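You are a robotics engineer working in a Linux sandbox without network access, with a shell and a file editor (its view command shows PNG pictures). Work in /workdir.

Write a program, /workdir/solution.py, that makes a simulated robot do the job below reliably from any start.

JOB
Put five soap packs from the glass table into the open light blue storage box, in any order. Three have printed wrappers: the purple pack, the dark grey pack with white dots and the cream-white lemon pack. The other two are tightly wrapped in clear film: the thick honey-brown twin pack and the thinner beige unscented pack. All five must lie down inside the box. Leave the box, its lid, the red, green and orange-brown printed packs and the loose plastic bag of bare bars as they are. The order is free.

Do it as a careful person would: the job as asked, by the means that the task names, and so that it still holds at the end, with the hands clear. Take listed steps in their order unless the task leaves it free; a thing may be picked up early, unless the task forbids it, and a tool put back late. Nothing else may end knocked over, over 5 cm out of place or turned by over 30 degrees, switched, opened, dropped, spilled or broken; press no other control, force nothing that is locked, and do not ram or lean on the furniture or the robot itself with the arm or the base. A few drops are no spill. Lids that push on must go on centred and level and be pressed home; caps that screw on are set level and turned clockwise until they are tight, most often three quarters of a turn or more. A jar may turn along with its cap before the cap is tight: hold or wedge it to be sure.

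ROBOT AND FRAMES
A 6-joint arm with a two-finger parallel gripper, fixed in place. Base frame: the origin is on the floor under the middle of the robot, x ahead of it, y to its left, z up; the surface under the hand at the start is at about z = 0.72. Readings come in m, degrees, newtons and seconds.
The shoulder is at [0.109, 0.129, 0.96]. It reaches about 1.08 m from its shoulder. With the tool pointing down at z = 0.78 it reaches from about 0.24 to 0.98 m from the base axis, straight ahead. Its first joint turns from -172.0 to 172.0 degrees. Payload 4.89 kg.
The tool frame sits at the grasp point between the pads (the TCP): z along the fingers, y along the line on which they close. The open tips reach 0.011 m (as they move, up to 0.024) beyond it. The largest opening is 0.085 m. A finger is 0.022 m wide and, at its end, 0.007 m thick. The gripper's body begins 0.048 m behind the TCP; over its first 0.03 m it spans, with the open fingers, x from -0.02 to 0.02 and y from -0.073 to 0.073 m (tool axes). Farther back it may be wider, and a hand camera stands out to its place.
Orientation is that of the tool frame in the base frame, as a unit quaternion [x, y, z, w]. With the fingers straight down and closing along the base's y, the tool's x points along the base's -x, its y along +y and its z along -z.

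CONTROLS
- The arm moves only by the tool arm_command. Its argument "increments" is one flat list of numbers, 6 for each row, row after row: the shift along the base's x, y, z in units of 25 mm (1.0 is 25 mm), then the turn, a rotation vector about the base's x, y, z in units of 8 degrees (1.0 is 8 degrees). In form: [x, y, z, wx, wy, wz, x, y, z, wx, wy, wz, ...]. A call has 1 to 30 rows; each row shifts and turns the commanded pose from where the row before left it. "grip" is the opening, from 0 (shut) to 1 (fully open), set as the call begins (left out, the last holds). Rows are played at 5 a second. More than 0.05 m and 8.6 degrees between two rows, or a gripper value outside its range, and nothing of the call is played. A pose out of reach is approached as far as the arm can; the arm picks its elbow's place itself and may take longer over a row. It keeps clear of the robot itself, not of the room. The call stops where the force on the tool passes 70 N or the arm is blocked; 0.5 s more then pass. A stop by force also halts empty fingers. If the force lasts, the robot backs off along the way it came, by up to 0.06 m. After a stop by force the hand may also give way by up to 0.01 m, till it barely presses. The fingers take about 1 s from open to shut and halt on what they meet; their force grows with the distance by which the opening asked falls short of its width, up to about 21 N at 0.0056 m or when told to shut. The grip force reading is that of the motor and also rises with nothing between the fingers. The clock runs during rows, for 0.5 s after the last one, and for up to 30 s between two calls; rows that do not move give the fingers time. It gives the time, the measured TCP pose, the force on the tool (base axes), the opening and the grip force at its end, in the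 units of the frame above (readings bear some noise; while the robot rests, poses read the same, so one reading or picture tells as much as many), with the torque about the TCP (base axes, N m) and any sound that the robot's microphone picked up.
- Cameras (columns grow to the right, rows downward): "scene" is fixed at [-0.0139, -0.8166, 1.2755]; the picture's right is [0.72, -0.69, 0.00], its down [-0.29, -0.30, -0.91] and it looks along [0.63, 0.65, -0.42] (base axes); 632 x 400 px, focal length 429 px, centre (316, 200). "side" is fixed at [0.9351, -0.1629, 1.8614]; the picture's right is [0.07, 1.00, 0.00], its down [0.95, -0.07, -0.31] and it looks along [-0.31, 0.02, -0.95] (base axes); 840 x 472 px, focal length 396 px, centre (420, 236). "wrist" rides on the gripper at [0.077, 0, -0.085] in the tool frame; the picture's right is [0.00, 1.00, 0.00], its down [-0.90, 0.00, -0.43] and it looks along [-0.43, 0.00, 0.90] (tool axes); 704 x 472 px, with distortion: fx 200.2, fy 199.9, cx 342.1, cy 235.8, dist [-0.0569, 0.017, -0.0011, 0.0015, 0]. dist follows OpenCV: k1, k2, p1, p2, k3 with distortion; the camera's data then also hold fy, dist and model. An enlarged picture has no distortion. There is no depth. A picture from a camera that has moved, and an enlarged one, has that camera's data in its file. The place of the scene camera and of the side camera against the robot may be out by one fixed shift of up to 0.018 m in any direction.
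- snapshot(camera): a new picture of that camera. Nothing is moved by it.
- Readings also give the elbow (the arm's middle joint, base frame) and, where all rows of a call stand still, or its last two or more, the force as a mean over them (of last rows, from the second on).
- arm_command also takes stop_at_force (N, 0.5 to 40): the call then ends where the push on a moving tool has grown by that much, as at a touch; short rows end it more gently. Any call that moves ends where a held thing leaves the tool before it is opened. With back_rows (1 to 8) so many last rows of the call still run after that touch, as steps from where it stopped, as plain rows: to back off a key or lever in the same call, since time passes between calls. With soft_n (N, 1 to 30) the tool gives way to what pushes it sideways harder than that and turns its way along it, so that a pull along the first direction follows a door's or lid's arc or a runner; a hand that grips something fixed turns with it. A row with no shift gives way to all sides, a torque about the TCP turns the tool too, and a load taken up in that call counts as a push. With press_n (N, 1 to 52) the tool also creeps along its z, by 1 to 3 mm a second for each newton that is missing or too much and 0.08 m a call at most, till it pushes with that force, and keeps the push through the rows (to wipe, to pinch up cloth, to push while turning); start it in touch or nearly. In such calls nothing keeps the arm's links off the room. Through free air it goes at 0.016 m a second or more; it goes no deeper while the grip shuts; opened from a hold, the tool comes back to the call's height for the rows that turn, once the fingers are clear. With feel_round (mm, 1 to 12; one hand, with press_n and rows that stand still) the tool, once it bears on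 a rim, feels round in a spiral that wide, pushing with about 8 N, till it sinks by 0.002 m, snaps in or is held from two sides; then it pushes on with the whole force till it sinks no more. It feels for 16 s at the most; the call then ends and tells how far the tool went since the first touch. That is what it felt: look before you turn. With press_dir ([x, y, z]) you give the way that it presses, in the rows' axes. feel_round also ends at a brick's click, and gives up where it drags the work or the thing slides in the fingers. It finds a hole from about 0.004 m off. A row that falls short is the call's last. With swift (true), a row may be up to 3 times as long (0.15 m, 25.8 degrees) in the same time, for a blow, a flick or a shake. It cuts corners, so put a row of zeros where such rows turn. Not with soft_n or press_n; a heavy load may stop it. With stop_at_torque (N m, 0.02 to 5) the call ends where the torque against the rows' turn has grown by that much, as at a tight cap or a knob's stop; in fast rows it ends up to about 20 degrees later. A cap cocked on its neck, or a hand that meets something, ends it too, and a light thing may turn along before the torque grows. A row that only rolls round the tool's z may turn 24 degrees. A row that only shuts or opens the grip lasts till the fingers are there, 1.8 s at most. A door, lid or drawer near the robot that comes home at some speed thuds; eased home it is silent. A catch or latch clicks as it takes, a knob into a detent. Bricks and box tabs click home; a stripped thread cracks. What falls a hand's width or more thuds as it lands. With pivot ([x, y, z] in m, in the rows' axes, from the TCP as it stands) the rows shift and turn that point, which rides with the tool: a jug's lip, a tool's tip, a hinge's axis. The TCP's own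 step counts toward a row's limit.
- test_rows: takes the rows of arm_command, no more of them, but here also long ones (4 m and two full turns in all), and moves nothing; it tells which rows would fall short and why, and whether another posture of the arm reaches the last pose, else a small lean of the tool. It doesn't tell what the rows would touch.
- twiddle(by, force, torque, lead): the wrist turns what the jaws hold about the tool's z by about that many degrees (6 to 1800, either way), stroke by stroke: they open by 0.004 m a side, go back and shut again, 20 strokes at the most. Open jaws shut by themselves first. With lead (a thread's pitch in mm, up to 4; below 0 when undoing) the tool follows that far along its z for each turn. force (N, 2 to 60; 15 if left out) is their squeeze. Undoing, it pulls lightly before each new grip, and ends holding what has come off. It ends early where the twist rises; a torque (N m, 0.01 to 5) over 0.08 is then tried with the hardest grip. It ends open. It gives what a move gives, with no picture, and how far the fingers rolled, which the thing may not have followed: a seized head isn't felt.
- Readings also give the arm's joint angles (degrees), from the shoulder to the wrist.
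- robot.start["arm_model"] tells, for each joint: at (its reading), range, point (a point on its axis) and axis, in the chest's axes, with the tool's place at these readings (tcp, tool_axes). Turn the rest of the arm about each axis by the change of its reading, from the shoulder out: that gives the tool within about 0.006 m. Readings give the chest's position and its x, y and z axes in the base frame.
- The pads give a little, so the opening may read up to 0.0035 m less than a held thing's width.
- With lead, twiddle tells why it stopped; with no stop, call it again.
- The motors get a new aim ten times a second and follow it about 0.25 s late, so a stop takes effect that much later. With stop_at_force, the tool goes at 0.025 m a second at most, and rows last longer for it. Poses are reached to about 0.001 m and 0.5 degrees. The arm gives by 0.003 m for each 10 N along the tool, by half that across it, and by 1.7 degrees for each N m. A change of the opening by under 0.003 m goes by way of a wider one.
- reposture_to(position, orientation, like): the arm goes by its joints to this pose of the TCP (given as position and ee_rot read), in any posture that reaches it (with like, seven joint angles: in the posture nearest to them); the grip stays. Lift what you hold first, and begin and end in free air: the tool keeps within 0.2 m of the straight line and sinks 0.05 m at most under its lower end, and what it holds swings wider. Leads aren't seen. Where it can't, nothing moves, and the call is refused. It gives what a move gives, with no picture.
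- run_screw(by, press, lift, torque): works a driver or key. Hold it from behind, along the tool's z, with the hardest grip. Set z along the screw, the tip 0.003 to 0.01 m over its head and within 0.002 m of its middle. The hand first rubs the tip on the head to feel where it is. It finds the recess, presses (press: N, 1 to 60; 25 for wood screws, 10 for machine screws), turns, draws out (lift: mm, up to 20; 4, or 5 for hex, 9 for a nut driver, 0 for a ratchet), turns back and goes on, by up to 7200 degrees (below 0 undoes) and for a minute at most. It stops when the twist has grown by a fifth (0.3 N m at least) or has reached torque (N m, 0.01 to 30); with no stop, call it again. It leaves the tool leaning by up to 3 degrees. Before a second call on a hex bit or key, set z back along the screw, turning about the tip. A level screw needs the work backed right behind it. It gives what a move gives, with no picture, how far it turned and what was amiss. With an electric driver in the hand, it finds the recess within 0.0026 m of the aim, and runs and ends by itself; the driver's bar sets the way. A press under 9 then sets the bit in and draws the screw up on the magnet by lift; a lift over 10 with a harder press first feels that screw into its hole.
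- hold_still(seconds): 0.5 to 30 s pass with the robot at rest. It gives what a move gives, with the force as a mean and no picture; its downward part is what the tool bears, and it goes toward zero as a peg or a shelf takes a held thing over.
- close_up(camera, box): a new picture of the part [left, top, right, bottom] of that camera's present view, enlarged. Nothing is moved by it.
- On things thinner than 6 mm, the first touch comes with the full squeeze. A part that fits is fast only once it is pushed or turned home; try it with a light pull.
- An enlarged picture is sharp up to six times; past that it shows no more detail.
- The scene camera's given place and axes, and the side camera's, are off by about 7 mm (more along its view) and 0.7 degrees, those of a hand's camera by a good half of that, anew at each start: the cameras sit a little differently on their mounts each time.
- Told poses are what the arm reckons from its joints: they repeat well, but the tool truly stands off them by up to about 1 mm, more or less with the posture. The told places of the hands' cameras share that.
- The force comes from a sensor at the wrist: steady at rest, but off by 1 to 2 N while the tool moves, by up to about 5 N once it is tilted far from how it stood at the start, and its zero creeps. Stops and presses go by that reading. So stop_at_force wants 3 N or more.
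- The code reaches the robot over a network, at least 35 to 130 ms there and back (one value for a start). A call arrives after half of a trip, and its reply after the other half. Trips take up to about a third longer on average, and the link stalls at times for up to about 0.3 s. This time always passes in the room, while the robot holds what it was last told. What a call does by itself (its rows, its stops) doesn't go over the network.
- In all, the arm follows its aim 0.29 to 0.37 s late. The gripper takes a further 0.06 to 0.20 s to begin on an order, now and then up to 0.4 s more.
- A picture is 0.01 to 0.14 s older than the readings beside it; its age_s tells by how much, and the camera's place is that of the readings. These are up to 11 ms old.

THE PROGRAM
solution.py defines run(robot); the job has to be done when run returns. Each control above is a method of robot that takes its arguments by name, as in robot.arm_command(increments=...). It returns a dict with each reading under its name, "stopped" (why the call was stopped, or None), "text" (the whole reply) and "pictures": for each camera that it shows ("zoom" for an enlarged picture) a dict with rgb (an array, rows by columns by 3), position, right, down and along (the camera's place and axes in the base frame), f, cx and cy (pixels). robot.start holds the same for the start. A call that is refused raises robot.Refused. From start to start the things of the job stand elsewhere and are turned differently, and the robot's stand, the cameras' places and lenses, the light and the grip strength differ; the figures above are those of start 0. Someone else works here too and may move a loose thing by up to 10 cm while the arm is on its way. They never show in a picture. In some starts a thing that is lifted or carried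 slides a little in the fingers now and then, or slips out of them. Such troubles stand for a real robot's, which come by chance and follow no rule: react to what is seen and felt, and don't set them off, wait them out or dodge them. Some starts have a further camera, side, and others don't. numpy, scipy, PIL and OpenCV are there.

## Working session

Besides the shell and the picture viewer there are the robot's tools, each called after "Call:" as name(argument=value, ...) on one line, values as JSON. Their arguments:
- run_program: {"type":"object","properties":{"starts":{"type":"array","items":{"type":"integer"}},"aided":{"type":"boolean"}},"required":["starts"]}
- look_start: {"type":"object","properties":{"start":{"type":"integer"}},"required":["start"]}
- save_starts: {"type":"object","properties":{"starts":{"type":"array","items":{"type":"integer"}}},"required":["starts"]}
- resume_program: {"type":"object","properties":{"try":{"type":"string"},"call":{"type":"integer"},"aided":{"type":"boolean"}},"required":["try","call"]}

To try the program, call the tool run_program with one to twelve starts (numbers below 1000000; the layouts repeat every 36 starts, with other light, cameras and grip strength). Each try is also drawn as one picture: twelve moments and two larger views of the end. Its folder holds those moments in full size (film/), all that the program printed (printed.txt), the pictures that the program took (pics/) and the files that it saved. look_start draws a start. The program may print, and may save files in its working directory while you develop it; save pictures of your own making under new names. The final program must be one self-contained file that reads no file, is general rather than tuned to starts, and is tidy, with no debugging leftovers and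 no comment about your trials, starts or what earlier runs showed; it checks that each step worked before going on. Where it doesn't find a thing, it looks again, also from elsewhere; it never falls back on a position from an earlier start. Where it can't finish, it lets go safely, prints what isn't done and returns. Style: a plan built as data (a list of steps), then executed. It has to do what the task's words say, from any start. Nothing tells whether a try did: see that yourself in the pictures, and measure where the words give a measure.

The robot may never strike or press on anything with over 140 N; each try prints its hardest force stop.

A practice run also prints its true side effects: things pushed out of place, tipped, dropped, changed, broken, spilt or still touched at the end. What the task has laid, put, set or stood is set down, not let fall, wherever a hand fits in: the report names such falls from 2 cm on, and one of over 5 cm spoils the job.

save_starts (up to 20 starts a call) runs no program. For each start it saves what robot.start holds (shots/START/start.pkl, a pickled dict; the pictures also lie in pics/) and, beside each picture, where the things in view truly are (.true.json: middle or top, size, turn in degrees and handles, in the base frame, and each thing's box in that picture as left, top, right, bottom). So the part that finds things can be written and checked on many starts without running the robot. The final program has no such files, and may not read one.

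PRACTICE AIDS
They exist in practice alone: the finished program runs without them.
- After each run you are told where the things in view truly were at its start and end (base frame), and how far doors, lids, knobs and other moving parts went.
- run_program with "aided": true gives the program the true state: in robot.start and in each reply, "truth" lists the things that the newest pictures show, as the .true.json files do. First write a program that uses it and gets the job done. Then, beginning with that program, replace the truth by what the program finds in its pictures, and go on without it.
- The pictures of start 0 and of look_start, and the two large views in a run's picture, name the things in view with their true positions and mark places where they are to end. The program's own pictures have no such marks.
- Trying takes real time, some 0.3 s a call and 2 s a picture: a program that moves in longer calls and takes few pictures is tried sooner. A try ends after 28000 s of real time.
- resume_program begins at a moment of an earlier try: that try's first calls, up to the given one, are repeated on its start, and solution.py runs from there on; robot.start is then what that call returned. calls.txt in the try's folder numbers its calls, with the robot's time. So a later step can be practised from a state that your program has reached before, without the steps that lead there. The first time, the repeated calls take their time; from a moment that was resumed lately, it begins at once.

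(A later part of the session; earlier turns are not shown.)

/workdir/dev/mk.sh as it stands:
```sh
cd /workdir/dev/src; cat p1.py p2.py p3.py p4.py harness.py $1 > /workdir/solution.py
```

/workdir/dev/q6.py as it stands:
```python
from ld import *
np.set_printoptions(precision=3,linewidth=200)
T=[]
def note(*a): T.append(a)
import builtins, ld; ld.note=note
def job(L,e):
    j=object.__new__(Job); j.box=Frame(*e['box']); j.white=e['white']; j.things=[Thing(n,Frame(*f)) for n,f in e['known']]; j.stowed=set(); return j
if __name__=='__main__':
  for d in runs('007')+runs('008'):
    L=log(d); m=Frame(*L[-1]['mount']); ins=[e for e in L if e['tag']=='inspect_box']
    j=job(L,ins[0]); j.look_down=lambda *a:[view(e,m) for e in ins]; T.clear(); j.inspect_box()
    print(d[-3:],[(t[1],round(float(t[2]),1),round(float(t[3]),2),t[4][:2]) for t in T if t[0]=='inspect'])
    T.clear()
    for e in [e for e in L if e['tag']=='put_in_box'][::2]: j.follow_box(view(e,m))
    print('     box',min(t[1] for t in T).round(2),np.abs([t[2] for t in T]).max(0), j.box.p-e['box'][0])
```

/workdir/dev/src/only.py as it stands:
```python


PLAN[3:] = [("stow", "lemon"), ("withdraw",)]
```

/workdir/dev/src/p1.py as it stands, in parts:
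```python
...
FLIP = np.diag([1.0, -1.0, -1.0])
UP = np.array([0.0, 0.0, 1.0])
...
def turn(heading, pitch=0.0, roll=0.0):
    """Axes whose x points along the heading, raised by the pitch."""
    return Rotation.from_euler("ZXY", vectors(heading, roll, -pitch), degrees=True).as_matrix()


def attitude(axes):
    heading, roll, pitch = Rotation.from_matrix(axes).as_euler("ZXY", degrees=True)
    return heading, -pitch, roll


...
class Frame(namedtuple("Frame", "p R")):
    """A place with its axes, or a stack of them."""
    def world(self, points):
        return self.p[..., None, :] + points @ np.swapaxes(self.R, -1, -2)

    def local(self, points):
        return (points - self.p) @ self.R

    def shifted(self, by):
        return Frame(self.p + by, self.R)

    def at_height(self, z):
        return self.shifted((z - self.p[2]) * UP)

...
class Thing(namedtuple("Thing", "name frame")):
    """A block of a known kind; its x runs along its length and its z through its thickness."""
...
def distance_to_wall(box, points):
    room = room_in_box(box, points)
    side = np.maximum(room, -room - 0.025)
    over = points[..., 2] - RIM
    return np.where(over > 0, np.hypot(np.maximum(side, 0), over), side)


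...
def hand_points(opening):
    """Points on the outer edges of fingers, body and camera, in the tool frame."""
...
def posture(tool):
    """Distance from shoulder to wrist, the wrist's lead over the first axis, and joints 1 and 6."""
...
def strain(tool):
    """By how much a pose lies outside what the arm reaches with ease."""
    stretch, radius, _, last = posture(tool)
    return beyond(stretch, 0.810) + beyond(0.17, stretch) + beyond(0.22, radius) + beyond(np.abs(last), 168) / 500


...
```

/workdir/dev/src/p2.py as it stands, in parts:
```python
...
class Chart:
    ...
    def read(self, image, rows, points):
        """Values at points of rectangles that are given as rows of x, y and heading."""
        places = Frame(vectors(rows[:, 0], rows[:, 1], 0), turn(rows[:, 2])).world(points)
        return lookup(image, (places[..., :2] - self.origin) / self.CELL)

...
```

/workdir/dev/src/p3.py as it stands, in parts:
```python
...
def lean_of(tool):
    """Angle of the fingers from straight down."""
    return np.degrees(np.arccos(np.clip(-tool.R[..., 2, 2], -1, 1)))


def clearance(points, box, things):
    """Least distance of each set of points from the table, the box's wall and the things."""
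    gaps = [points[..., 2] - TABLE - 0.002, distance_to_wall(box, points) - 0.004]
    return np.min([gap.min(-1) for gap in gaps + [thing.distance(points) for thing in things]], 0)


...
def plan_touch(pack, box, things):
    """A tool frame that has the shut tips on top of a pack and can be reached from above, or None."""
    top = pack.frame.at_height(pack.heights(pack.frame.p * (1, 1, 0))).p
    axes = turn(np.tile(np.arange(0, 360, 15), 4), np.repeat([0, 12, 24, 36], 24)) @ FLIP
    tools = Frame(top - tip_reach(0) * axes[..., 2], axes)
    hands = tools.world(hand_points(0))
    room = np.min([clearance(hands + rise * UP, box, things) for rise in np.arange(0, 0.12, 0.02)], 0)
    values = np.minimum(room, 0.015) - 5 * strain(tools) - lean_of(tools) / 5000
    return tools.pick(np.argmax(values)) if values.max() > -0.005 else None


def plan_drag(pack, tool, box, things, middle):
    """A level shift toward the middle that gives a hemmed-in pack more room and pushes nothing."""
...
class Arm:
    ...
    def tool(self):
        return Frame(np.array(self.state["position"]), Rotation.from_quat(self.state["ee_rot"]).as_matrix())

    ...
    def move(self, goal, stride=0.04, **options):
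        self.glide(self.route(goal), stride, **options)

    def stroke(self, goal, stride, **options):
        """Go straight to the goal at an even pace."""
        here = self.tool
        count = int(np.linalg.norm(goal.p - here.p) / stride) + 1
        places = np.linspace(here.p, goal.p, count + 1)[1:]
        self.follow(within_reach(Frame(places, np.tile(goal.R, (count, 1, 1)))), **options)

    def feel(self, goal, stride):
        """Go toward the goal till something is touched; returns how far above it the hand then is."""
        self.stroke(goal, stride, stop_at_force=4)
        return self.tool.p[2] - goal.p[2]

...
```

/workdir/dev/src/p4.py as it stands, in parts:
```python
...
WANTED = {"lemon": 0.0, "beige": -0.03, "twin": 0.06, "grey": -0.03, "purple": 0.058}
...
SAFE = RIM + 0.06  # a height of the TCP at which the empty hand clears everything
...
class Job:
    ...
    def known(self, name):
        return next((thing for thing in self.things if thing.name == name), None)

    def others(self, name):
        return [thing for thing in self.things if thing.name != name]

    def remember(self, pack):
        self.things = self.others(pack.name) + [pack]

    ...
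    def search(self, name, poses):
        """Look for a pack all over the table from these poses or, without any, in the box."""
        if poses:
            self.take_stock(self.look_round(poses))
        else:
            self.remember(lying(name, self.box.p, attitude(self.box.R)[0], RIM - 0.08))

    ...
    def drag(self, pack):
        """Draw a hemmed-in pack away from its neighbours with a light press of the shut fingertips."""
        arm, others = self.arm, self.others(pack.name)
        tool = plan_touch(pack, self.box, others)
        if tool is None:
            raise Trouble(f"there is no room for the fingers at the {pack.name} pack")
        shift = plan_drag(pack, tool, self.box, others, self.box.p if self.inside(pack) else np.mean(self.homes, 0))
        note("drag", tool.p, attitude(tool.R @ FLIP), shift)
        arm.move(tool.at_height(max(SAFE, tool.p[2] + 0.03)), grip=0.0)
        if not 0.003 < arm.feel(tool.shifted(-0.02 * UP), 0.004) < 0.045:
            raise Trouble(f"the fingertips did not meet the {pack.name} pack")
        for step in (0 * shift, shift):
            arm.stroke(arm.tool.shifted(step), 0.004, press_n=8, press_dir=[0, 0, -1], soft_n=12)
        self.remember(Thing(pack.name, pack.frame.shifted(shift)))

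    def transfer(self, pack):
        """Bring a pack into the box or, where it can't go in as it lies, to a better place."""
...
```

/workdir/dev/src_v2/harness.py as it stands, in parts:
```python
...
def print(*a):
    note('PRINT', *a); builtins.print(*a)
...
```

Call:
resume_program(try="012_start147", call=49)

```text
start 147: the program ran to its end; ended at 346 s after 110 calls; force stops 0; side effects: soap lemon was dropped, not set down; soap pack was let fall 18 cm into its place; picture: runs/013_start147/film.png
truly, at the start (base frame, m): twin soap pack middle [0.692, -0.537, 0.751], turned -97.0 degrees; storage box middle [1.003, -0.18, 0.795], turned -65.0 degrees; soap pack middle [0.826, 0.091, 0.735], turned 115.0 degrees; soap pack middle [0.635, -0.058, 0.736], turned 79.0 degrees; soap pack middle [0.683, -0.217, 0.737], turned 91.0 degrees; soap pack middle [0.527, -0.586, 0.734], turned 87.0 degrees
truly, at the end (base frame, m): twin soap pack middle [0.692, -0.537, 0.751], turned -97.0 degrees; storage box middle [1.003, -0.18, 0.795], turned -65.0 degrees; soap pack middle [0.912, -0.042, 0.735], turned -176.0 degrees; soap pack middle [0.635, -0.058, 0.736], turned 79.0 degrees; soap pack middle [0.683, -0.217, 0.737], turned 91.0 degrees; soap pack middle [0.527, -0.586, 0.734], turned 87.0 degrees; soap pack middle [0.748, -0.138, 0.737], turned -66.0 degrees; blue box left latch middle [0.937, -0.039, 0.831], turned to 168.0 degrees (shut 0.0, open 168.0); soap pack middle [0.827, -0.084, 0.742], turned -74.0 degrees; soap pack middle [0.776, -0.255, 0.735], turned -86.0 degrees; soap pack middle [0.845, -0.225, 0.737], turned -89.0 degrees
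truly, parts that move: blue box left latch turns from 0 (shut) to 168 (open) degrees: 168 at the start, 168 to 168 on the way, 168 at the end; blue box right latch turns from 0 (shut) to 168 (open) degrees: 168 at the start, 168 to 168 on the way, 168 at the end; lid carry handle turns from 0 (shut) to 90 (open) degrees: -0 at the start, -0 to -0 on the way, -0 at the end
Trouble: there is no room for the fingers at the lemon pack.
Trouble: there is no room for the fingers at the lemon pack.
Trouble: there is no room for the fingers at the lemon pack.
Trouble: there is no room for the fingers at the lemon pack.
Trouble: there is no room for the fingers at the lemon pack.
Trouble: there is no room for the fingers at the lemon pack.
Trouble: there is no room for the fingers at the lemon pack.
Trouble: there is no room for the fingers at the lemon pack.
Trouble: there is no room for the fingers at the lemon pack.
Trouble: there is no room for the fingers at the lemon pack.
Step stow failed: the lemon pack could not be laid in the box.
Not done, not lying in the box: lemon, beige, twin, grey, purple.
```

```bash
cd /workdir/dev/src; python - <<'E'
def sub(f,a,b):
    s=open(f).read(); assert s.count(a)==1,(f,a,s.count(a)); open(f,'w').write(s.replace(a,b))
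sub('p3.py','''    """A tool frame that has the shut tips on top of a pack and can be reached from above, or None."""''','''    """A tool frame that has the shut tips on top of a pack and a free way along the fingers, or None."""''')
sub('p3.py','''    hands = tools.world(hand_points(0))
    room = np.min([clearance(hands + rise * UP, box, things) for rise in np.arange(0, 0.12, 0.02)], 0)
    values = np.minimum(room, 0.015) - 5 * strain(tools) - lean_of(tools) / 5000
''','''    way = tools.shifted(-np.arange(0, 0.17, 0.02)[:, None, None] * axes[..., 2])
    room = clearance(way.world(hand_points(0)), box, things)
    values = (np.minimum(room, 0.015) - 5 * strain(way)).min(0) - lean_of(tools) / 5000
''')
sub('p4.py','''        arm.move(tool.at_height(max(SAFE, tool.p[2] + 0.03)), grip=0.0)
        if not 0.003 < arm.feel(tool.shifted(-0.02 * UP), 0.004) < 0.045:''','''        along = tool.R[:, 2]
        arm.move(tool.shifted(along * max(SAFE - tool.p[2], 0.03) / along[2]), grip=0.0)
        if not 0.003 < arm.feel(tool.shifted(0.02 * along), 0.004) < 0.045:''')
sub('p4.py','''        self.remember(Thing(pack.name, pack.frame.shifted(shift)))
''','''        self.remember(Thing(pack.name, pack.frame.shifted(shift)))
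        arm.stroke(arm.tool.shifted(-0.05 * along), 0.01)
''')
E
sh ../mk.sh only.py; cd ..; python - <<'E'
from q6 import *
L=log('/workdir/runs/013_start147')
homes=[Frame(*f).p for n,f in L[8]['known'] if n in WANTED]
e=L[-1]; j=job(L,e); p=j.known('lemon'); print(j.box.local(p.frame.p))
t=plan_touch(p,j.box,j.others('lemon')); print(t and (t.p,attitude(t.R@FLIP),plan_drag(p,t,j.box,j.others('lemon'),np.mean(homes,0))))
E
```

```text
[-0.024  0.164  0.735]
None
```

```bash
cd /workdir/dev/src; python - <<'E'
def sub(f,a,b):
    s=open(f).read(); assert s.count(a)==1,(f,a,s.count(a)); open(f,'w').write(s.replace(a,b))
sub('p3.py','''turn(np.tile(np.arange(0, 360, 15), 4), np.repeat([0, 12, 24, 36], 24)) @ FLIP''','''turn(np.tile(np.arange(0, 360, 15), 7), np.repeat(np.arange(-36, 37, 12), 24)) @ FLIP''')
E
sh ../mk.sh only.py; cd ..; python - <<'E'
from q6 import *
L=log('/workdir/runs/013_start147')
homes=[Frame(*f).p for n,f in L[8]['known'] if n in WANTED]
e=L[-1]; j=job(L,e); p=j.known('lemon'); print(j.box.local(p.frame.p))
t=plan_touch(p,j.box,j.others('lemon')); print(t and (t.p,attitude(t.R@FLIP),posture(t),plan_drag(p,t,j.box,j.others('lemon'),np.mean(homes,0))))
E
```

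```text
[-0.024  0.164  0.735]
(array([ 0.905, -0.029,  0.767]), (np.float64(119.99999999999999), np.float64(-36.0), np.float64(0.0)), (np.float64(0.6754312672358728), np.float64(0.7791756926010538), np.float64(-2.97859231315416), np.float64(51.26845251023595)), array([0.012, 0.069, 0.   ]))
```

Call:
resume_program(try="012_start147", call=49)

```text
start 147: the program ran to its end; ended at 263 s after 71 calls; force stops 0; side effects: none; picture: runs/014_start147/film.png
truly, at the start (base frame, m): twin soap pack middle [0.692, -0.537, 0.751], turned -97.0 degrees; storage box middle [1.003, -0.18, 0.795], turned -65.0 degrees; soap pack middle [0.826, 0.091, 0.735], turned 115.0 degrees; soap pack middle [0.635, -0.058, 0.736], turned 79.0 degrees; soap pack middle [0.683, -0.217, 0.737], turned 91.0 degrees; soap pack middle [0.527, -0.586, 0.734], turned 87.0 degrees
truly, at the end (base frame, m): twin soap pack middle [0.692, -0.537, 0.751], turned -97.0 degrees; storage box middle [1.005, -0.183, 0.795], turned -65.0 degrees; soap pack middle [0.984, -0.125, 0.773], turned -155.0 degrees; soap pack middle [0.635, -0.058, 0.736], turned 79.0 degrees; soap pack middle [0.683, -0.217, 0.737], turned 91.0 degrees; soap pack middle [0.527, -0.586, 0.734], turned 87.0 degrees; soap pack middle [0.748, -0.138, 0.737], turned -66.0 degrees; blue box left latch middle [0.939, -0.042, 0.831], turned to 168.0 degrees (shut 0.0, open 168.0); soap pack middle [0.827, -0.084, 0.742], turned -74.0 degrees; soap pack middle [0.776, -0.255, 0.735], turned -86.0 degrees; soap pack middle [0.845, -0.225, 0.737], turned -89.0 degrees
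truly, parts that move: blue box left latch turns from 0 (shut) to 168 (open) degrees: 168 at the start, 168 to 168 on the way, 168 at the end; blue box right latch turns from 0 (shut) to 168 (open) degrees: 168 at the start, 168 to 168 on the way, 168 at the end; lid carry handle turns from 0 (shut) to 90 (open) degrees: -0 at the start, -0 to -0 on the way, -0 at the end
Trouble: the fingers met something on their way to the lemon pack.
Not done, not lying in the box: beige, twin, grey, purple.
```

```bash
cd /workdir/runs/014_start147; grep -v "picture\|recognise" trace.txt | cut -c1-130 | sed -n 14,62p
```

```text
inspect red 13.2976 0.8412 [0.0013 0.0718 0.7405]
   [22] t=158.9 rows 5 [0.8545, -0.1153, 0.9311] F [-0.8, 0.5, 0.1] w 0.0852 j6 151.2000 
   [24] t=160.8 rows 5 [0.8303, 0.0224, 0.9304] F [-1.5, 0.4, -0.1] w 0.0852 j6 161.0000 
   [26] t=162.8 rows 4 [0.9111, -0.0345, 0.9313] F [-0.6, 0.4, 0.6] w 0.0852 j6 157.8000 
   [28] t=164.7 rows 5 [0.7735, -0.059, 0.9306] F [-0.4, 1.1, 0.3] w 0.0852 j6 153.2000 
drag [ 0.9047 -0.0293  0.767 ] [120. -36.   0.] [0.0122 0.0689 0.    ]
   [30] t=179.7 rows 24 [0.8457, 0.0741, 0.9307] F [1.2, 1.4, 0.5] w 0.0000 j6 60.0000 
   [31] t=186.4 rows 30 [0.8815, 0.014, 0.8346] F [1.1, 2.3, 1.1] w 0.0000 j6 54.7000 
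   [32] t=191.1 rows 26 [0.9024, -0.0243, 0.7759] F [0.9, 0.9, 0.8] w 0.0000 j6 51.6000 stopped in row 21: the force on the tool c
   [33] t=192.1 rows 1 [0.9027, -0.0238, 0.7756] F [-0.1, 0.5, 6.6] w 0.0000 j6 51.7000 
   [34] t=196.4 rows 18 [0.9158, 0.0439, 0.7758] F [0.3, -0.7, 7.6] w 0.0000 j6 57.2000 
   [35] t=198.1 rows 5 [0.9006, 0.0703, 0.8115] F [0.9, 1.3, 0.3] w 0.0000 j6 59.4000 
   [36] t=200.7 rows 9 [0.9005, 0.0704, 0.9307] F [1.2, 2.3, -0.2] w 0.0000 j6 59.4000 
   [37] t=206.4 rows 25 [0.8608, -0.0453, 0.9301] F [-0.6, 1.1, 0.8] w 0.0852 j6 162.1000 
   [39] t=208.4 rows 5 [0.8501, 0.0934, 0.9313] F [-0.8, 0.0, 0.1] w 0.0852 j6 172.4000 
grasp 8 [ 7.6582  9.6394 -4.9459] 0.0780 [0.0073 0.     0.0137]
   [41] t=211.1 rows 4 [0.9154, 0.0295, 0.9297] F [-0.5, 0.8, 0.3] w 0.0780 j6 165.5000 
   [42] t=213.2 rows 7 [0.915, 0.0304, 0.8023] F [-0.6, 0.6, 0.6] w 0.0780 j6 165.6000 
low lemon 0.8874 [-0.0008 -0.0001 -0.    ]
   [44] t=214.7 rows 3 [0.9151, 0.0298, 0.7865] F [-0.4, 1.0, 8.3] w 0.0792 j6 165.6000 
   [45] t=215.8 rows 10 [0.9151, 0.0304, 0.7858] F [-0.7, 2.6, 1.4] w 0.0780 j6 165.5000 stopped in row 2: the force on the tool c
   [46] t=217.0 rows 20 [0.9145, 0.0306, 0.7864] F [0.0, 2.0, 2.3] w 0.0785 j6 165.3000 stopped in row 3: the force on the tool ch
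PRINT Trouble: the fingers met something on their way to the lemon pack.
   [47] t=219.9 rows 11 [0.9143, 0.03, 0.9298] F [-0.7, 0.6, -0.2] w 0.0780 j6 165.2000 
   [48] t=221.5 rows 4 [0.8666, -0.0498, 0.9312] F [-0.4, 1.1, 0.0] w 0.0852 j6 158.4000 
   [50] t=223.3 rows 5 [0.8493, 0.0893, 0.9305] F [-0.6, 0.4, 0.5] w 0.0852 j6 169.1000 
grasp 8 [ 7.2881  8.2428 -3.2477] 0.0780 [ 0.0191 -0.      0.0154]
   [52] t=225.9 rows 4 [0.9023, 0.0272, 0.9299] F [-0.4, 0.9, 0.6] w 0.0780 j6 165.4000 
   [53] t=228.1 rows 7 [0.9034, 0.027, 0.8029] F [-0.3, 1.2, 0.9] w 0.0780 j6 165.4000 
low lemon 0.8779 [-0.     -0.0003 -0.    ]
   [55] t=229.6 rows 3 [0.9025, 0.0276, 0.7831] F [-1.4, 2.3, 2.3] w 0.0780 j6 165.6000 
   [56] t=230.7 rows 9 [0.9026, 0.0277, 0.782] F [-0.4, 0.4, 0.2] w 0.0780 j6 165.6000 stopped in row 2: the force on the tool cha
   [57] t=235.0 rows 18 [0.9025, 0.027, 0.7479] F [-0.6, 0.5, 1.1] w 0.0780 j6 165.0000 
   [58] t=237.2 rows 1 [0.9025, 0.027, 0.7481] F [-0.8, 0.7, 1.0] w 0.0571 j6 165.0000 
   [59] t=239.8 rows 9 [0.9024, 0.0271, 0.931] F [0.1, 0.9, -1.7] w 0.0559 j6 165.0000 
   [60] t=242.4 rows 8 [0.9581, -0.1341, 0.9322] F [0.3, 0.3, -1.9] w 0.0559 j6 137.2000 
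box 0.5982 [ 0.0005 -0.0033  0.    ]
place -0.0663 [-0.0148  0.0549  0.7916] [24.8197  4.0855  0.9803] 0.7580
   [62] t=243.8 rows 2 [0.9579, -0.134, 0.9319] F [0.5, 0.5, -2.0] w 0.0559 j6 137.2000 
   [63] t=249.3 rows 24 [0.9645, -0.1339, 0.8168] F [0.0, 0.2, -0.6] w 0.0559 j6 137.8000 
   [64] t=252.1 rows 25 [0.965, -0.1343, 0.7967] F [-0.5, 0.3, -0.5] w 0.0559 j6 137.3000 stopped in row 11: the force on the tool
lower 0.0051 stopped in row 11: the force on the tool changed by as much as was asked; the commanded pose now lies on the row's li
   [65] t=253.7 rows 3 [0.9649, -0.1344, 0.7969] F [-0.4, 0.1, 1.2] w 0.0624 j6 137.3000 
   [66] t=256.4 rows 10 [0.9584, -0.1335, 0.9302] F [-0.1, 0.6, 0.5] w 0.0624 j6 137.2000 
   [67] t=258.0 rows 4 [0.9464, -0.22, 0.9313] F [-1.3, 0.9, 0.5] w 0.0852 j6 131.2000 
   [69] t=259.8 rows 5 [0.8876, -0.0924, 0.9304] F [-0.3, 0.3, 0.8] w 0.0852 j6 137.9000 
   [71] t=263.0 rows 10 [0.6568, -0.0669, 1.0797] F [-1.4, 0.6, -0.3] w 0.0852 j6 115.6000 
PRINT Not done, not lying in the box: beige, twin, grey, purple.
END mint [ 0.772  -0.252   0.7345] 0.0000
```

```bash
cd /workdir/dev/src; python - <<'E'
def sub(f,a,b):
    s=open(f).read(); assert s.count(a)==1,(f,a,s.count(a)); open(f,'w').write(s.replace(a,b))
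sub('p1.py','''    side = np.maximum(room, -room - 0.025)
''','''    at_latch = np.abs(box.local(points)[..., 0]) < 0.06
    side = np.maximum(room, -room - np.where(at_latch, 0.04, 0.025))
''')
E
sh ../mk.sh; tail -5 /workdir/solution.py
```

```text
    try:
        _run(Spy(robot))
    finally:
        for t in JOB[0].things: note('END', t.name, t.frame.p, t.tilt)
        pickle.dump(LOG, open('log.pkl', 'wb')); open('trace.txt', 'w').write('\n'.join(TRACE))
```

Call:
run_program(starts=[169,170,171,172,173,174,175,176,177,178,179,180])

```text
start 169: the program ran to its end; ended at 291 s after 152 calls; force stops 0; side effects: none; picture: runs/015_start169/film.png
truly, at the start (base frame, m): twin soap pack middle [0.605, -0.67, 0.751], turned 151.0 degrees; storage box middle [0.953, -0.28, 0.795], turned -65.0 degrees; soap pack middle [0.699, 0.105, 0.735], turned 152.0 degrees; soap pack middle [0.46, -0.074, 0.736], turned -152.0 degrees; soap pack middle [0.633, -0.318, 0.737], turned 91.0 degrees; soap pack middle [0.382, -0.356, 0.734], turned 0.0 degrees
truly, at the end (base frame, m): twin soap pack middle [0.927, -0.224, 0.789], turned -154.0 degrees; storage box middle [0.953, -0.28, 0.795], turned -65.0 degrees; soap pack middle [0.952, -0.28, 0.738], turned 25.0 degrees; soap pack middle [0.964, -0.308, 0.806], turned -155.0 degrees; soap pack middle [0.968, -0.306, 0.773], turned 25.0 degrees; soap pack middle [0.928, -0.227, 0.834], turned 26.0 degrees; blue box left latch middle [0.887, -0.139, 0.831], turned to 168.0 degrees (shut 0.0, open 168.0); soap pack middle [0.698, -0.238, 0.737], turned -66.0 degrees; soap pack middle [0.779, -0.184, 0.742], turned -77.0 degrees; soap pack middle [0.726, -0.355, 0.735], turned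 -86.0 degrees; soap pack middle [0.795, -0.325, 0.737], turned -89.0 degrees; soap pack middle [0.92, -0.21, 0.74], turned 24.0 degrees
truly, parts that move: blue box left latch turns from 0 (shut) to 168 (open) degrees: 168 at the start, 168 to 168 on the way, 168 at the end; lid carry handle turns from 0 (shut) to 90 (open) degrees: -0 at the start, -0 to -0 on the way, -0 at the end
Trouble: the lemon pack is no longer where it was measured.
All five packs lie in the box.

start 170: the program ran to its end; ended at 305 s after 154 calls; force stops 0; side effects: none; picture: runs/015_start170/film.png
truly, at the start (base frame, m): twin soap pack middle [0.641, -0.495, 0.751], turned -74.0 degrees; storage box middle [0.953, -0.28, 0.795], turned -65.0 degrees; soap pack middle [0.734, 0.095, 0.735], turned -164.0 degrees; soap pack middle [0.454, -0.206, 0.736], turned 85.0 degrees; soap pack middle [0.633, -0.318, 0.737], turned 91.0 degrees; soap pack middle [0.449, -0.576, 0.734], turned -136.0 degrees
truly, at the end (base frame, m): twin soap pack middle [0.928, -0.231, 0.789], turned -155.0 degrees; storage box middle [0.953, -0.28, 0.795], turned -65.0 degrees; soap pack middle [0.953, -0.281, 0.738], turned -155.0 degrees; soap pack middle [0.965, -0.308, 0.806], turned 25.0 degrees; soap pack middle [0.968, -0.306, 0.773], turned 24.0 degrees; soap pack middle [0.928, -0.228, 0.834], turned -155.0 degrees; blue box left latch middle [0.887, -0.139, 0.831], turned to 168.0 degrees (shut 0.0, open 168.0); soap pack middle [0.698, -0.238, 0.737], turned -66.0 degrees; soap pack middle [0.779, -0.184, 0.742], turned -77.0 degrees; soap pack middle [0.726, -0.355, 0.735], turned -86.0 degrees; soap pack middle [0.795, -0.325, 0.737], turned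 -89.0 degrees; soap pack middle [0.923, -0.214, 0.74], turned 25.0 degrees
truly, parts that move: blue box left latch turns from 0 (shut) to 168 (open) degrees: 168 at the start, 168 to 168 on the way, 168 at the end; lid carry handle turns from 0 (shut) to 90 (open) degrees: -0 at the start, -0 to -0 on the way, -0 at the end; blue box right latch turns from 0 (shut) to 168 (open) degrees: 168 at the start, 168 to 168 on the way, 168 at the end
Trouble: the grey pack slipped out of the fingers.
All five packs lie in the box.

start 171: the program ran to its end; ended at 300 s after 144 calls; force stops 0; side effects: none; picture: runs/015_start171/film.png
truly, at the start (base frame, m): twin soap pack middle [0.612, -0.458, 0.751], turned 0.0 degrees; storage box middle [0.903, -0.23, 0.795], turned -65.0 degrees; soap pack middle [0.706, 0.165, 0.735], turned 111.0 degrees; soap pack middle [0.337, -0.331, 0.736], turned 58.0 degrees; soap pack middle [0.583, -0.267, 0.737], turned 91.0 degrees; soap pack middle [0.312, -0.586, 0.734], turned 116.0 degrees
truly, at the end (base frame, m): twin soap pack middle [0.877, -0.175, 0.789], turned 25.0 degrees; storage box middle [0.903, -0.23, 0.795], turned -65.0 degrees; soap pack middle [0.902, -0.23, 0.738], turned 25.0 degrees; soap pack middle [0.916, -0.257, 0.806], turned 25.0 degrees; soap pack middle [0.915, -0.258, 0.773], turned 25.0 degrees; soap pack middle [0.878, -0.177, 0.834], turned -155.0 degrees; blue box left latch middle [0.837, -0.089, 0.831], turned to 168.0 degrees (shut 0.0, open 168.0); soap pack middle [0.729, -0.133, 0.742], turned -77.0 degrees; soap pack middle [0.648, -0.188, 0.737], turned -66.0 degrees; soap pack middle [0.745, -0.275, 0.737], turned -89.0 degrees; soap pack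 middle [0.676, -0.305, 0.735], turned -86.0 degrees; soap pack middle [0.872, -0.162, 0.74], turned 24.0 degrees
truly, parts that move: blue box left latch turns from 0 (shut) to 168 (open) degrees: 168 at the start, 168 to 168 on the way, 168 at the end; blue box right latch turns from 0 (shut) to 168 (open) degrees: 168 at the start, 168 to 168 on the way, 168 at the end; lid carry handle turns from 0 (shut) to 90 (open) degrees: -0 at the start, -0 to -0 on the way, -0 at the end
All five packs lie in the box.

start 172: the program ran to its end; ended at 312 s after 156 calls; force stops 0; side effects: none; picture: runs/015_start172/film.png
truly, at the start (base frame, m): twin soap pack middle [0.674, -0.447, 0.751], turned 90.0 degrees; storage box middle [1.003, -0.23, 0.795], turned -65.0 degrees; soap pack middle [0.826, 0.079, 0.735], turned 138.0 degrees; soap pack middle [0.518, -0.108, 0.736], turned 71.0 degrees; soap pack middle [0.561, -0.262, 0.737], turned -176.0 degrees; soap pack middle [0.425, -0.501, 0.734], turned -161.0 degrees
truly, at the end (base frame, m): twin soap pack middle [0.978, -0.18, 0.789], turned 25.0 degrees; storage box middle [1.003, -0.23, 0.795], turned -65.0 degrees; soap pack middle [1.0, -0.231, 0.738], turned 25.0 degrees; soap pack middle [1.014, -0.257, 0.806], turned 25.0 degrees; soap pack middle [1.018, -0.257, 0.773], turned -155.0 degrees; soap pack middle [0.979, -0.177, 0.834], turned -155.0 degrees; soap pack middle [0.748, -0.188, 0.737], turned -66.0 degrees; blue box left latch middle [0.937, -0.089, 0.831], turned to 168.0 degrees (shut 0.0, open 168.0); soap pack middle [0.829, -0.134, 0.742], turned -77.0 degrees; soap pack middle [0.776, -0.305, 0.735], turned -86.0 degrees; soap pack middle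 [0.845, -0.275, 0.737], turned -89.0 degrees
truly, parts that move: blue box left latch turns from 0 (shut) to 168 (open) degrees: 168 at the start, 168 to 168 on the way, 168 at the end; lid carry handle turns from 0 (shut) to 90 (open) degrees: -0 at the start, -0 to -0 on the way, -0 at the end; blue box right latch turns from 0 (shut) to 168 (open) degrees: 168 at the start, 168 to 168 on the way, 168 at the end
Trouble: the twin pack is no longer where it was measured.
All five packs lie in the box.

start 173: the program ran to its end; ended at 306 s after 166 calls; force stops 0; side effects: none; picture: runs/015_start173/film.png
truly, at the start (base frame, m): twin soap pack middle [0.724, -0.433, 0.751], turned 174.0 degrees; storage box middle [1.003, -0.23, 0.795], turned -65.0 degrees; soap pack middle [0.784, 0.161, 0.735], turned -83.0 degrees; soap pack middle [0.489, -0.11, 0.736], turned -129.0 degrees; soap pack middle [0.683, -0.268, 0.737], turned 91.0 degrees; soap pack middle [0.649, -0.62, 0.735], turned -158.0 degrees
truly, at the end (base frame, m): twin soap pack middle [0.976, -0.177, 0.789], turned -155.0 degrees; storage box middle [1.003, -0.23, 0.795], turned -65.0 degrees; soap pack middle [1.003, -0.231, 0.738], turned -155.0 degrees; soap pack middle [1.017, -0.258, 0.807], turned -155.0 degrees; soap pack middle [1.016, -0.257, 0.773], turned 25.0 degrees; soap pack middle [0.979, -0.179, 0.834], turned -155.0 degrees; soap pack middle [0.748, -0.188, 0.737], turned -66.0 degrees; blue box left latch middle [0.937, -0.089, 0.831], turned to 168.0 degrees (shut 0.0, open 168.0); soap pack middle [0.829, -0.134, 0.742], turned -77.0 degrees; soap pack middle [0.776, -0.305, 0.735], turned -86.0 degrees; soap pack middle [0.845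, -0.275, 0.737], turned -89.0 degrees
truly, parts that move: blue box left latch turns from 0 (shut) to 168 (open) degrees: 168 at the start, 168 to 168 on the way, 168 at the end; lid carry handle turns from 0 (shut) to 90 (open) degrees: -0 at the start, -0 to -0 on the way, -0 at the end
Trouble: the twin pack slipped out of the fingers.
Trouble: the twin pack slipped out of the fingers.
All five packs lie in the box.

start 174: the program ran to its end; ended at 421 s after 221 calls; force stops 0; side effects: none; picture: runs/015_start174/film.png
truly, at the start (base frame, m): twin soap pack middle [0.622, -0.451, 0.751], turned -47.0 degrees; storage box middle [0.953, -0.23, 0.795], turned -65.0 degrees; soap pack middle [0.503, 0.053, 0.735], turned 108.0 degrees; soap pack middle [0.488, -0.313, 0.736], turned 82.0 degrees; soap pack middle [0.633, -0.268, 0.737], turned 91.0 degrees; soap pack middle [0.468, -0.561, 0.734], turned 159.0 degrees
truly, at the end (base frame, m): twin soap pack middle [0.925, -0.174, 0.789], turned -155.0 degrees; storage box middle [0.953, -0.23, 0.795], turned -65.0 degrees; soap pack middle [0.953, -0.229, 0.738], turned 25.0 degrees; soap pack middle [0.965, -0.257, 0.806], turned 25.0 degrees; soap pack middle [0.965, -0.258, 0.773], turned 25.0 degrees; soap pack middle [0.928, -0.177, 0.834], turned -155.0 degrees; blue box left latch middle [0.887, -0.089, 0.831], turned to 168.0 degrees (shut 0.0, open 168.0); soap pack middle [0.698, -0.188, 0.737], turned -66.0 degrees; soap pack middle [0.779, -0.134, 0.742], turned -77.0 degrees; soap pack middle [0.726, -0.305, 0.735], turned -86.0 degrees; soap pack middle [0.795, -0.275, 0.737], turned -89.0 degrees; soap pack middle [0.921, -0.16, 0.74], turned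 24.0 degrees
truly, parts that move: blue box left latch turns from 0 (shut) to 168 (open) degrees: 168 at the start, 168 to 168 on the way, 168 at the end; blue box right latch turns from 0 (shut) to 168 (open) degrees: 168 at the start, 168 to 168 on the way, 168 at the end; lid carry handle turns from 0 (shut) to 90 (open) degrees: -0 at the start, -0 to -0 on the way, -0 at the end
Trouble: the lemon pack slipped out of the fingers.
Trouble: the lemon pack slipped out of the fingers.
Trouble: the lemon pack slipped out of the fingers.
Trouble: the grey pack slipped out of the fingers.
All five packs lie in the box.

start 175: the program ran to its end; ended at 306 s after 165 calls; force stops 0; side effects: none; picture: runs/015_start175/film.png
truly, at the start (base frame, m): twin soap pack middle [0.602, -0.303, 0.751], turned -169.0 degrees; storage box middle [0.953, -0.18, 0.795], turned -65.0 degrees; soap pack middle [0.694, 0.141, 0.735], turned -148.0 degrees; soap pack middle [0.383, -0.352, 0.736], turned -153.0 degrees; soap pack middle [0.608, 0.01, 0.737], turned 155.0 degrees; soap pack middle [0.62, -0.502, 0.734], turned -102.0 degrees
truly, at the end (base frame, m): twin soap pack middle [0.926, -0.124, 0.789], turned -155.0 degrees; storage box middle [0.953, -0.18, 0.795], turned -65.0 degrees; soap pack middle [0.951, -0.179, 0.738], turned -155.0 degrees; soap pack middle [0.965, -0.208, 0.806], turned -155.0 degrees; soap pack middle [0.964, -0.207, 0.773], turned 25.0 degrees; soap pack middle [0.928, -0.128, 0.834], turned -155.0 degrees; blue box left latch middle [0.887, -0.039, 0.831], turned to 168.0 degrees (shut 0.0, open 168.0); soap pack middle [0.698, -0.138, 0.737], turned -66.0 degrees; soap pack middle [0.779, -0.083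, 0.742], turned -77.0 degrees; soap pack middle [0.726, -0.255, 0.735], turned -86.0 degrees; soap pack middle [0.795, -0.225, 0.737], turned -89.0 degrees; soap pack middle [0.921, -0.111, 0.74], turned 24.0 degrees
truly, parts that move: blue box left latch turns from 0 (shut) to 168 (open) degrees: 168 at the start, 168 to 168 on the way, 168 at the end; lid carry handle turns from 0 (shut) to 90 (open) degrees: -0 at the start, -0 to -0 on the way, -0 at the end; blue box right latch turns from 0 (shut) to 168 (open) degrees: 168 at the start, 168 to 168 on the way, 168 at the end
Trouble: the lemon pack is no longer where it was measured.
Trouble: the twin pack slipped out of the fingers.
All five packs lie in the box.

start 176: the program ran to its end; ended at 317 s after 154 calls; force stops 0; side effects: none; picture: runs/015_start176/film.png
truly, at the start (base frame, m): twin soap pack middle [0.676, -0.454, 0.751], turned 103.0 degrees; storage box middle [1.003, -0.23, 0.795], turned -65.0 degrees; soap pack middle [0.755, 0.118, 0.735], turned -98.0 degrees; soap pack middle [0.432, -0.322, 0.736], turned -14.0 degrees; soap pack middle [0.646, -0.274, 0.737], turned -89.0 degrees; soap pack middle [0.534, -0.622, 0.734], turned 160.0 degrees
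truly, at the end (base frame, m): twin soap pack middle [0.978, -0.179, 0.789], turned 25.0 degrees; storage box middle [1.003, -0.23, 0.795], turned -65.0 degrees; soap pack middle [1.004, -0.233, 0.738], turned -155.0 degrees; soap pack middle [1.015, -0.258, 0.807], turned 25.0 degrees; soap pack middle [1.02, -0.256, 0.773], turned -155.0 degrees; soap pack middle [0.978, -0.178, 0.834], turned -155.0 degrees; soap pack middle [0.748, -0.188, 0.737], turned -66.0 degrees; blue box left latch middle [0.937, -0.089, 0.831], turned to 168.0 degrees (shut 0.0, open 168.0); soap pack middle [0.829, -0.133, 0.742], turned -77.0 degrees; soap pack middle [0.776, -0.305, 0.735], turned -86.0 degrees; soap pack middle [0.845, -0.275, 0.737], turned -89.0 degrees
truly, parts that move: blue box left latch turns from 0 (shut) to 168 (open) degrees: 168 at the start, 168 to 168 on the way, 168 at the end; lid carry handle turns from 0 (shut) to 90 (open) degrees: -0 at the start, -0 to -0 on the way, -0 at the end; blue box right latch turns from 0 (shut) to 168 (open) degrees: 168 at the start, 168 to 168 on the way, 168 at the end
Trouble: the lemon pack is no longer where it was measured.
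All five packs lie in the box.

start 177: the program ran to its end; ended at 290 s after 151 calls; force stops 0; side effects: none; picture: runs/015_start177/film.png
truly, at the start (base frame, m): twin soap pack middle [0.637, -0.401, 0.751], turned -124.0 degrees; storage box middle [0.953, -0.23, 0.795], turned -65.0 degrees; soap pack middle [0.815, 0.083, 0.735], turned -143.0 degrees; soap pack middle [0.455, -0.195, 0.736], turned -122.0 degrees; soap pack middle [0.633, -0.268, 0.737], turned 91.0 degrees; soap pack middle [0.533, -0.412, 0.735], turned 90.0 degrees
truly, at the end (base frame, m): twin soap pack middle [0.929, -0.18, 0.789], turned -155.0 degrees; storage box middle [0.953, -0.23, 0.795], turned -65.0 degrees; soap pack middle [0.952, -0.23, 0.738], turned -155.0 degrees; soap pack middle [0.971, -0.267, 0.807], turned -155.0 degrees; soap pack middle [0.966, -0.258, 0.773], turned 25.0 degrees; soap pack middle [0.927, -0.178, 0.834], turned 25.0 degrees; blue box left latch middle [0.887, -0.089, 0.831], turned to 168.0 degrees (shut 0.0, open 168.0); soap pack middle [0.698, -0.188, 0.737], turned -66.0 degrees; soap pack middle [0.779, -0.134, 0.742], turned -77.0 degrees; soap pack middle [0.726, -0.305, 0.735], turned -86.0 degrees; soap pack middle [0.795, -0.275, 0.737], turned -89.0 degrees; soap pack middle [0.921, -0.161, 0.74], turned 24.0 degrees
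truly, parts that move: blue box left latch turns from 0 (shut) to 168 (open) degrees: 168 at the start, 168 to 168 on the way, 168 at the end; lid carry handle turns from 0 (shut) to 90 (open) degrees: -0 at the start, -0 to -0 on the way, -0 at the end
Trouble: the beige pack is no longer where it was measured.
All five packs lie in the box.

start 178: the program ran to its end; ended at 284 s after 152 calls; force stops 0; side effects: none; picture: runs/015_start178/film.png
truly, at the start (base frame, m): twin soap pack middle [0.658, -0.435, 0.751], turned 22.0 degrees; storage box middle [0.953, -0.23, 0.795], turned -65.0 degrees; soap pack middle [0.498, 0.034, 0.735], turned 16.0 degrees; soap pack middle [0.43, -0.122, 0.736], turned 120.0 degrees; soap pack middle [0.451, -0.374, 0.737], turned -49.0 degrees; soap pack middle [0.51, -0.692, 0.735], turned 3.0 degrees
truly, at the end (base frame, m): twin soap pack middle [0.927, -0.174, 0.789], turned 25.0 degrees; storage box middle [0.953, -0.23, 0.795], turned -65.0 degrees; soap pack middle [0.952, -0.23, 0.738], turned 25.0 degrees; soap pack middle [0.966, -0.257, 0.806], turned 25.0 degrees; soap pack middle [0.964, -0.258, 0.773], turned -155.0 degrees; soap pack middle [0.928, -0.178, 0.834], turned 25.0 degrees; blue box left latch middle [0.887, -0.089, 0.831], turned to 168.0 degrees (shut 0.0, open 168.0); soap pack middle [0.698, -0.188, 0.737], turned -66.0 degrees; soap pack middle [0.779, -0.134, 0.742], turned -77.0 degrees; soap pack middle [0.726, -0.305, 0.735], turned -86.0 degrees; soap pack middle [0.795, -0.275, 0.737], turned -89.0 degrees; soap pack middle [0.922, -0.163, 0.74], turned 25.0 degrees
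truly, parts that move: blue box left latch turns from 0 (shut) to 168 (open) degrees: 168 at the start, 168 to 168 on the way, 168 at the end; blue box right latch turns from 0 (shut) to 168 (open) degrees: 168 at the start, 168 to 168 on the way, 168 at the end; lid carry handle turns from 0 (shut) to 90 (open) degrees: -0 at the start, -0 to -0 on the way, -0 at the end
Trouble: the lemon pack is no longer where it was measured.
All five packs lie in the box.

start 179: the program ran to its end; ended at 284 s after 140 calls; force stops 0; side effects: none; picture: runs/015_start179/film.png
truly, at the start (base frame, m): twin soap pack middle [0.532, -0.401, 0.751], turned 37.0 degrees; storage box middle [1.003, -0.18, 0.795], turned -65.0 degrees; soap pack middle [0.78, 0.159, 0.735], turned -19.0 degrees; soap pack middle [0.564, 0.008, 0.736], turned -101.0 degrees; soap pack middle [0.683, -0.218, 0.737], turned 91.0 degrees; soap pack middle [0.671, -0.608, 0.734], turned -18.0 degrees
truly, at the end (base frame, m): twin soap pack middle [0.978, -0.127, 0.789], turned 25.0 degrees; storage box middle [1.003, -0.18, 0.795], turned -65.0 degrees; soap pack middle [1.002, -0.18, 0.738], turned -155.0 degrees; soap pack middle [1.014, -0.206, 0.806], turned -155.0 degrees; soap pack middle [1.015, -0.206, 0.773], turned 26.0 degrees; soap pack middle [0.978, -0.127, 0.834], turned 25.0 degrees; soap pack middle [0.748, -0.138, 0.737], turned -66.0 degrees; blue box left latch middle [0.937, -0.039, 0.831], turned to 168.0 degrees (shut 0.0, open 168.0); soap pack middle [0.829, -0.084, 0.742], turned -77.0 degrees; soap pack middle [0.776, -0.255, 0.735], turned -86.0 degrees; soap pack middle [0.845, -0.225, 0.737], turned -89.0 degrees
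truly, parts that move: blue box left latch turns from 0 (shut) to 168 (open) degrees: 168 at the start, 168 to 168 on the way, 168 at the end; lid carry handle turns from 0 (shut) to 90 (open) degrees: -0 at the start, -0 to -0 on the way, -0 at the end
All five packs lie in the box.

start 180: the program ran to its end; ended at 302 s after 146 calls; force stops 0; side effects: none; picture: runs/015_start180/film.png
truly, at the start (base frame, m): twin soap pack middle [0.579, -0.454, 0.751], turned 91.0 degrees; storage box middle [0.903, -0.18, 0.795], turned -65.0 degrees; soap pack middle [0.644, 0.168, 0.735], turned 111.0 degrees; soap pack middle [0.346, -0.076, 0.736], turned 68.0 degrees; soap pack middle [0.553, -0.28, 0.737], turned -21.0 degrees; soap pack middle [0.409, -0.456, 0.734], turned -169.0 degrees
truly, at the end (base frame, m): twin soap pack middle [0.876, -0.127, 0.789], turned 25.0 degrees; storage box middle [0.903, -0.18, 0.795], turned -65.0 degrees; soap pack middle [0.902, -0.178, 0.738], turned 25.0 degrees; soap pack middle [0.916, -0.206, 0.806], turned -155.0 degrees; soap pack middle [0.916, -0.207, 0.773], turned 25.0 degrees; soap pack middle [0.878, -0.127, 0.834], turned -155.0 degrees; blue box left latch middle [0.837, -0.039, 0.831], turned to 168.0 degrees (shut 0.0, open 168.0); soap pack middle [0.729, -0.083, 0.742], turned -77.0 degrees; soap pack middle [0.648, -0.138, 0.737], turned -66.0 degrees; soap pack middle [0.745, -0.225, 0.737], turned -89.0 degrees; soap pack middle [0.676, -0.255, 0.735], turned -86.0 degrees; soap pack middle [0.871, -0.111, 0.74], turned 24.0 degrees
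truly, parts that move: blue box left latch turns from 0 (shut) to 168 (open) degrees: 168 at the start, 168 to 168 on the way, 168 at the end; blue box right latch turns from 0 (shut) to 168 (open) degrees: 168 at the start, 168 to 168 on the way, 168 at the end; lid carry handle turns from 0 (shut) to 90 (open) degrees: -0 at the start, -0 to -0 on the way, -0 at the end
All five packs lie in the box.
```

View /workdir/runs/015_start174/film.png

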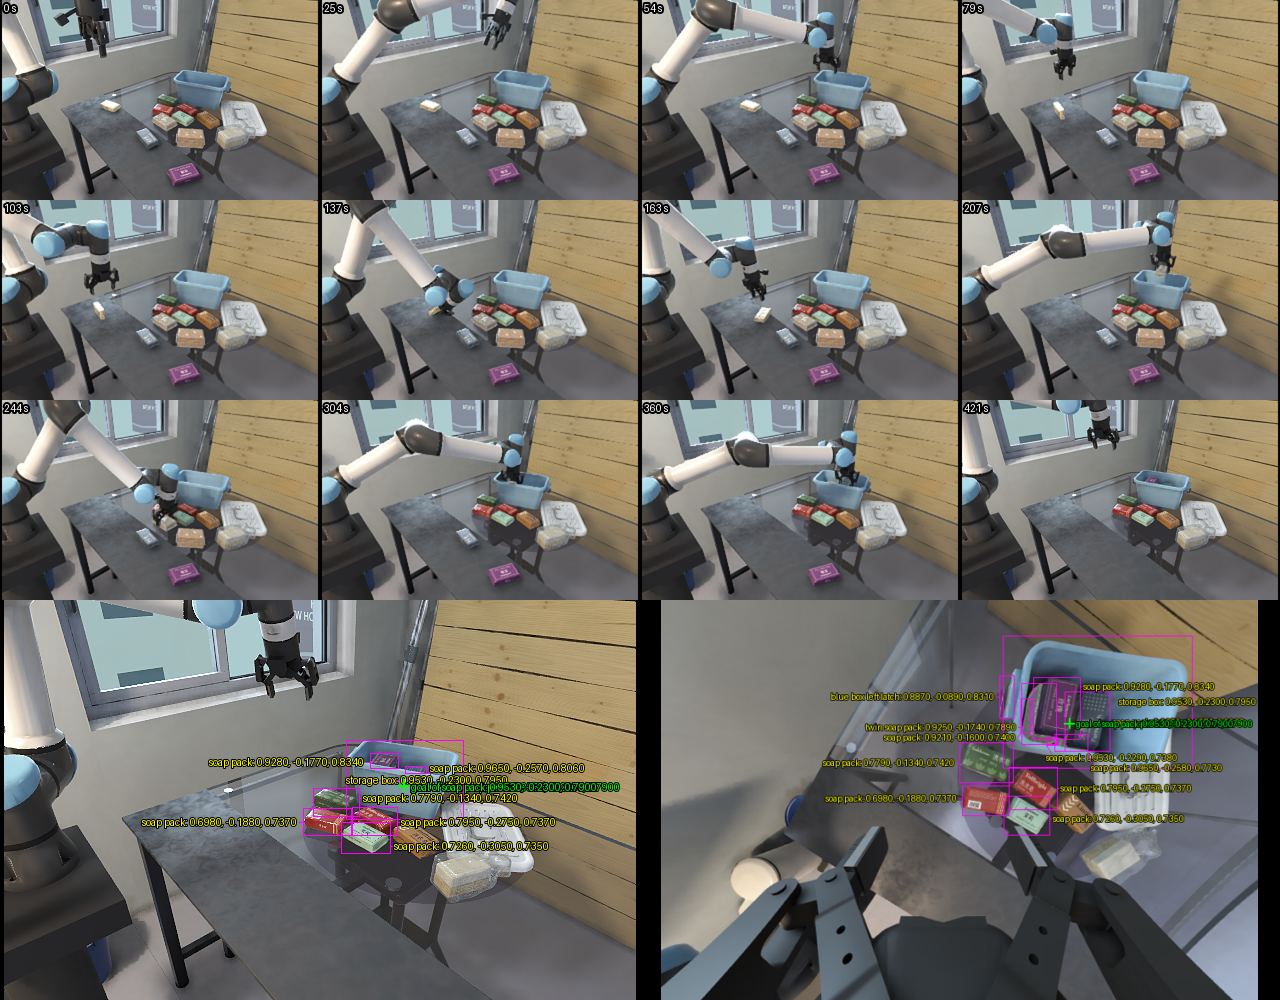

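```bash
cd /workdir/runs; python - <<'E'
import glob,re,numpy as np
low=[];lw=[];box=[];pl=[];F=[]
for d in sorted(glob.glob('015_*')+glob.glob('009_*')):
    T=open(d+'/trace.txt').read().split('\n')
    for l in T:
        w=l.split()
        if l.startswith('low '): low.append((float(w[2]),w[1],d[-3:]))
        if l.startswith('lower'): lw.append((float(w[1]),d[-3:]))
        if l.startswith('box'): box.append((float(w[1]),d[-3:]))
        if l.startswith('place'): pl.append((float(w[1]),d[-3:]))
        m=re.search(r'F \[(.*?)\]',l)
        if m: F.append((round(float(np.linalg.norm(eval(m.group(1)))),1),d[-3:]))
print('low',sorted(low)[:24]); print('lower',sorted(lw)[:4],sorted(lw)[-10:]); print('box',sorted(box)[:5]); print('place',sorted(pl)[:5]); print(sorted(F)[-6:])
print({d[-3:]:(open(d+'/trace.txt').read().count(' examine'),open(d+'/trace.txt').read().count(' locate')) for d in sorted(glob.glob('015_*'))})
E
```

```text
low [(0.1566, 'lemon', '178'), (0.1728, 'twin', '131'), (0.199, 'lemon', '123'), (0.2694, 'lemon', '176'), (0.3023, 'beige', '126'), (0.3075, 'lemon', '132'), (0.399, 'lemon', '175'), (0.4207, 'beige', '177'), (0.5049, 'beige', '172'), (0.5854, 'twin', '169'), (0.596, 'beige', '180'), (0.6004, 'twin', '128'), (0.633, 'twin', '171'), (0.6465, 'twin', '172'), (0.6539, 'beige', '121'), (0.66, 'beige', '132'), (0.6648, 'twin', '178'), (0.6669, 'twin', '173'), (0.6791, 'twin', '173'), (0.6792, 'twin', '170'), (0.6801, 'beige', '127'), (0.6863, 'beige', '122'), (0.6895, 'beige', '124'), (0.6966, 'twin', '173')]
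lower [(-0.0061, '121'), (-0.0058, '131'), (-0.0056, '176'), (-0.0056, '176')] [(0.0064, '170'), (0.0065, '172'), (0.0069, '174'), (0.0077, '175'), (0.0078, '174'), (0.0083, '175'), (0.01, '173'), (0.0122, '125'), (0.0122, '132'), (0.0142, '127')]
box [(0.4766, '172'), (0.4872, '172'), (0.5018, '172'), (0.5077, '172'), (0.5107, '178')]
place [(-0.097, '121'), (-0.097, '122'), (-0.097, '123'), (-0.097, '124'), (-0.097, '125')]
[(5.0, '132'), (5.1, '130'), (5.2, '169'), (5.2, '177'), (5.3, '170'), (5.3, '175')]
{'169': (28, 0), '170': (26, 0), '171': (26, 0), '172': (28, 0), '173': (28, 0), '174': (40, 0), '175': (30, 0), '176': (28, 0), '177': (28, 0), '178': (28, 0), '179': (24, 0), '180': (26, 0)}
```

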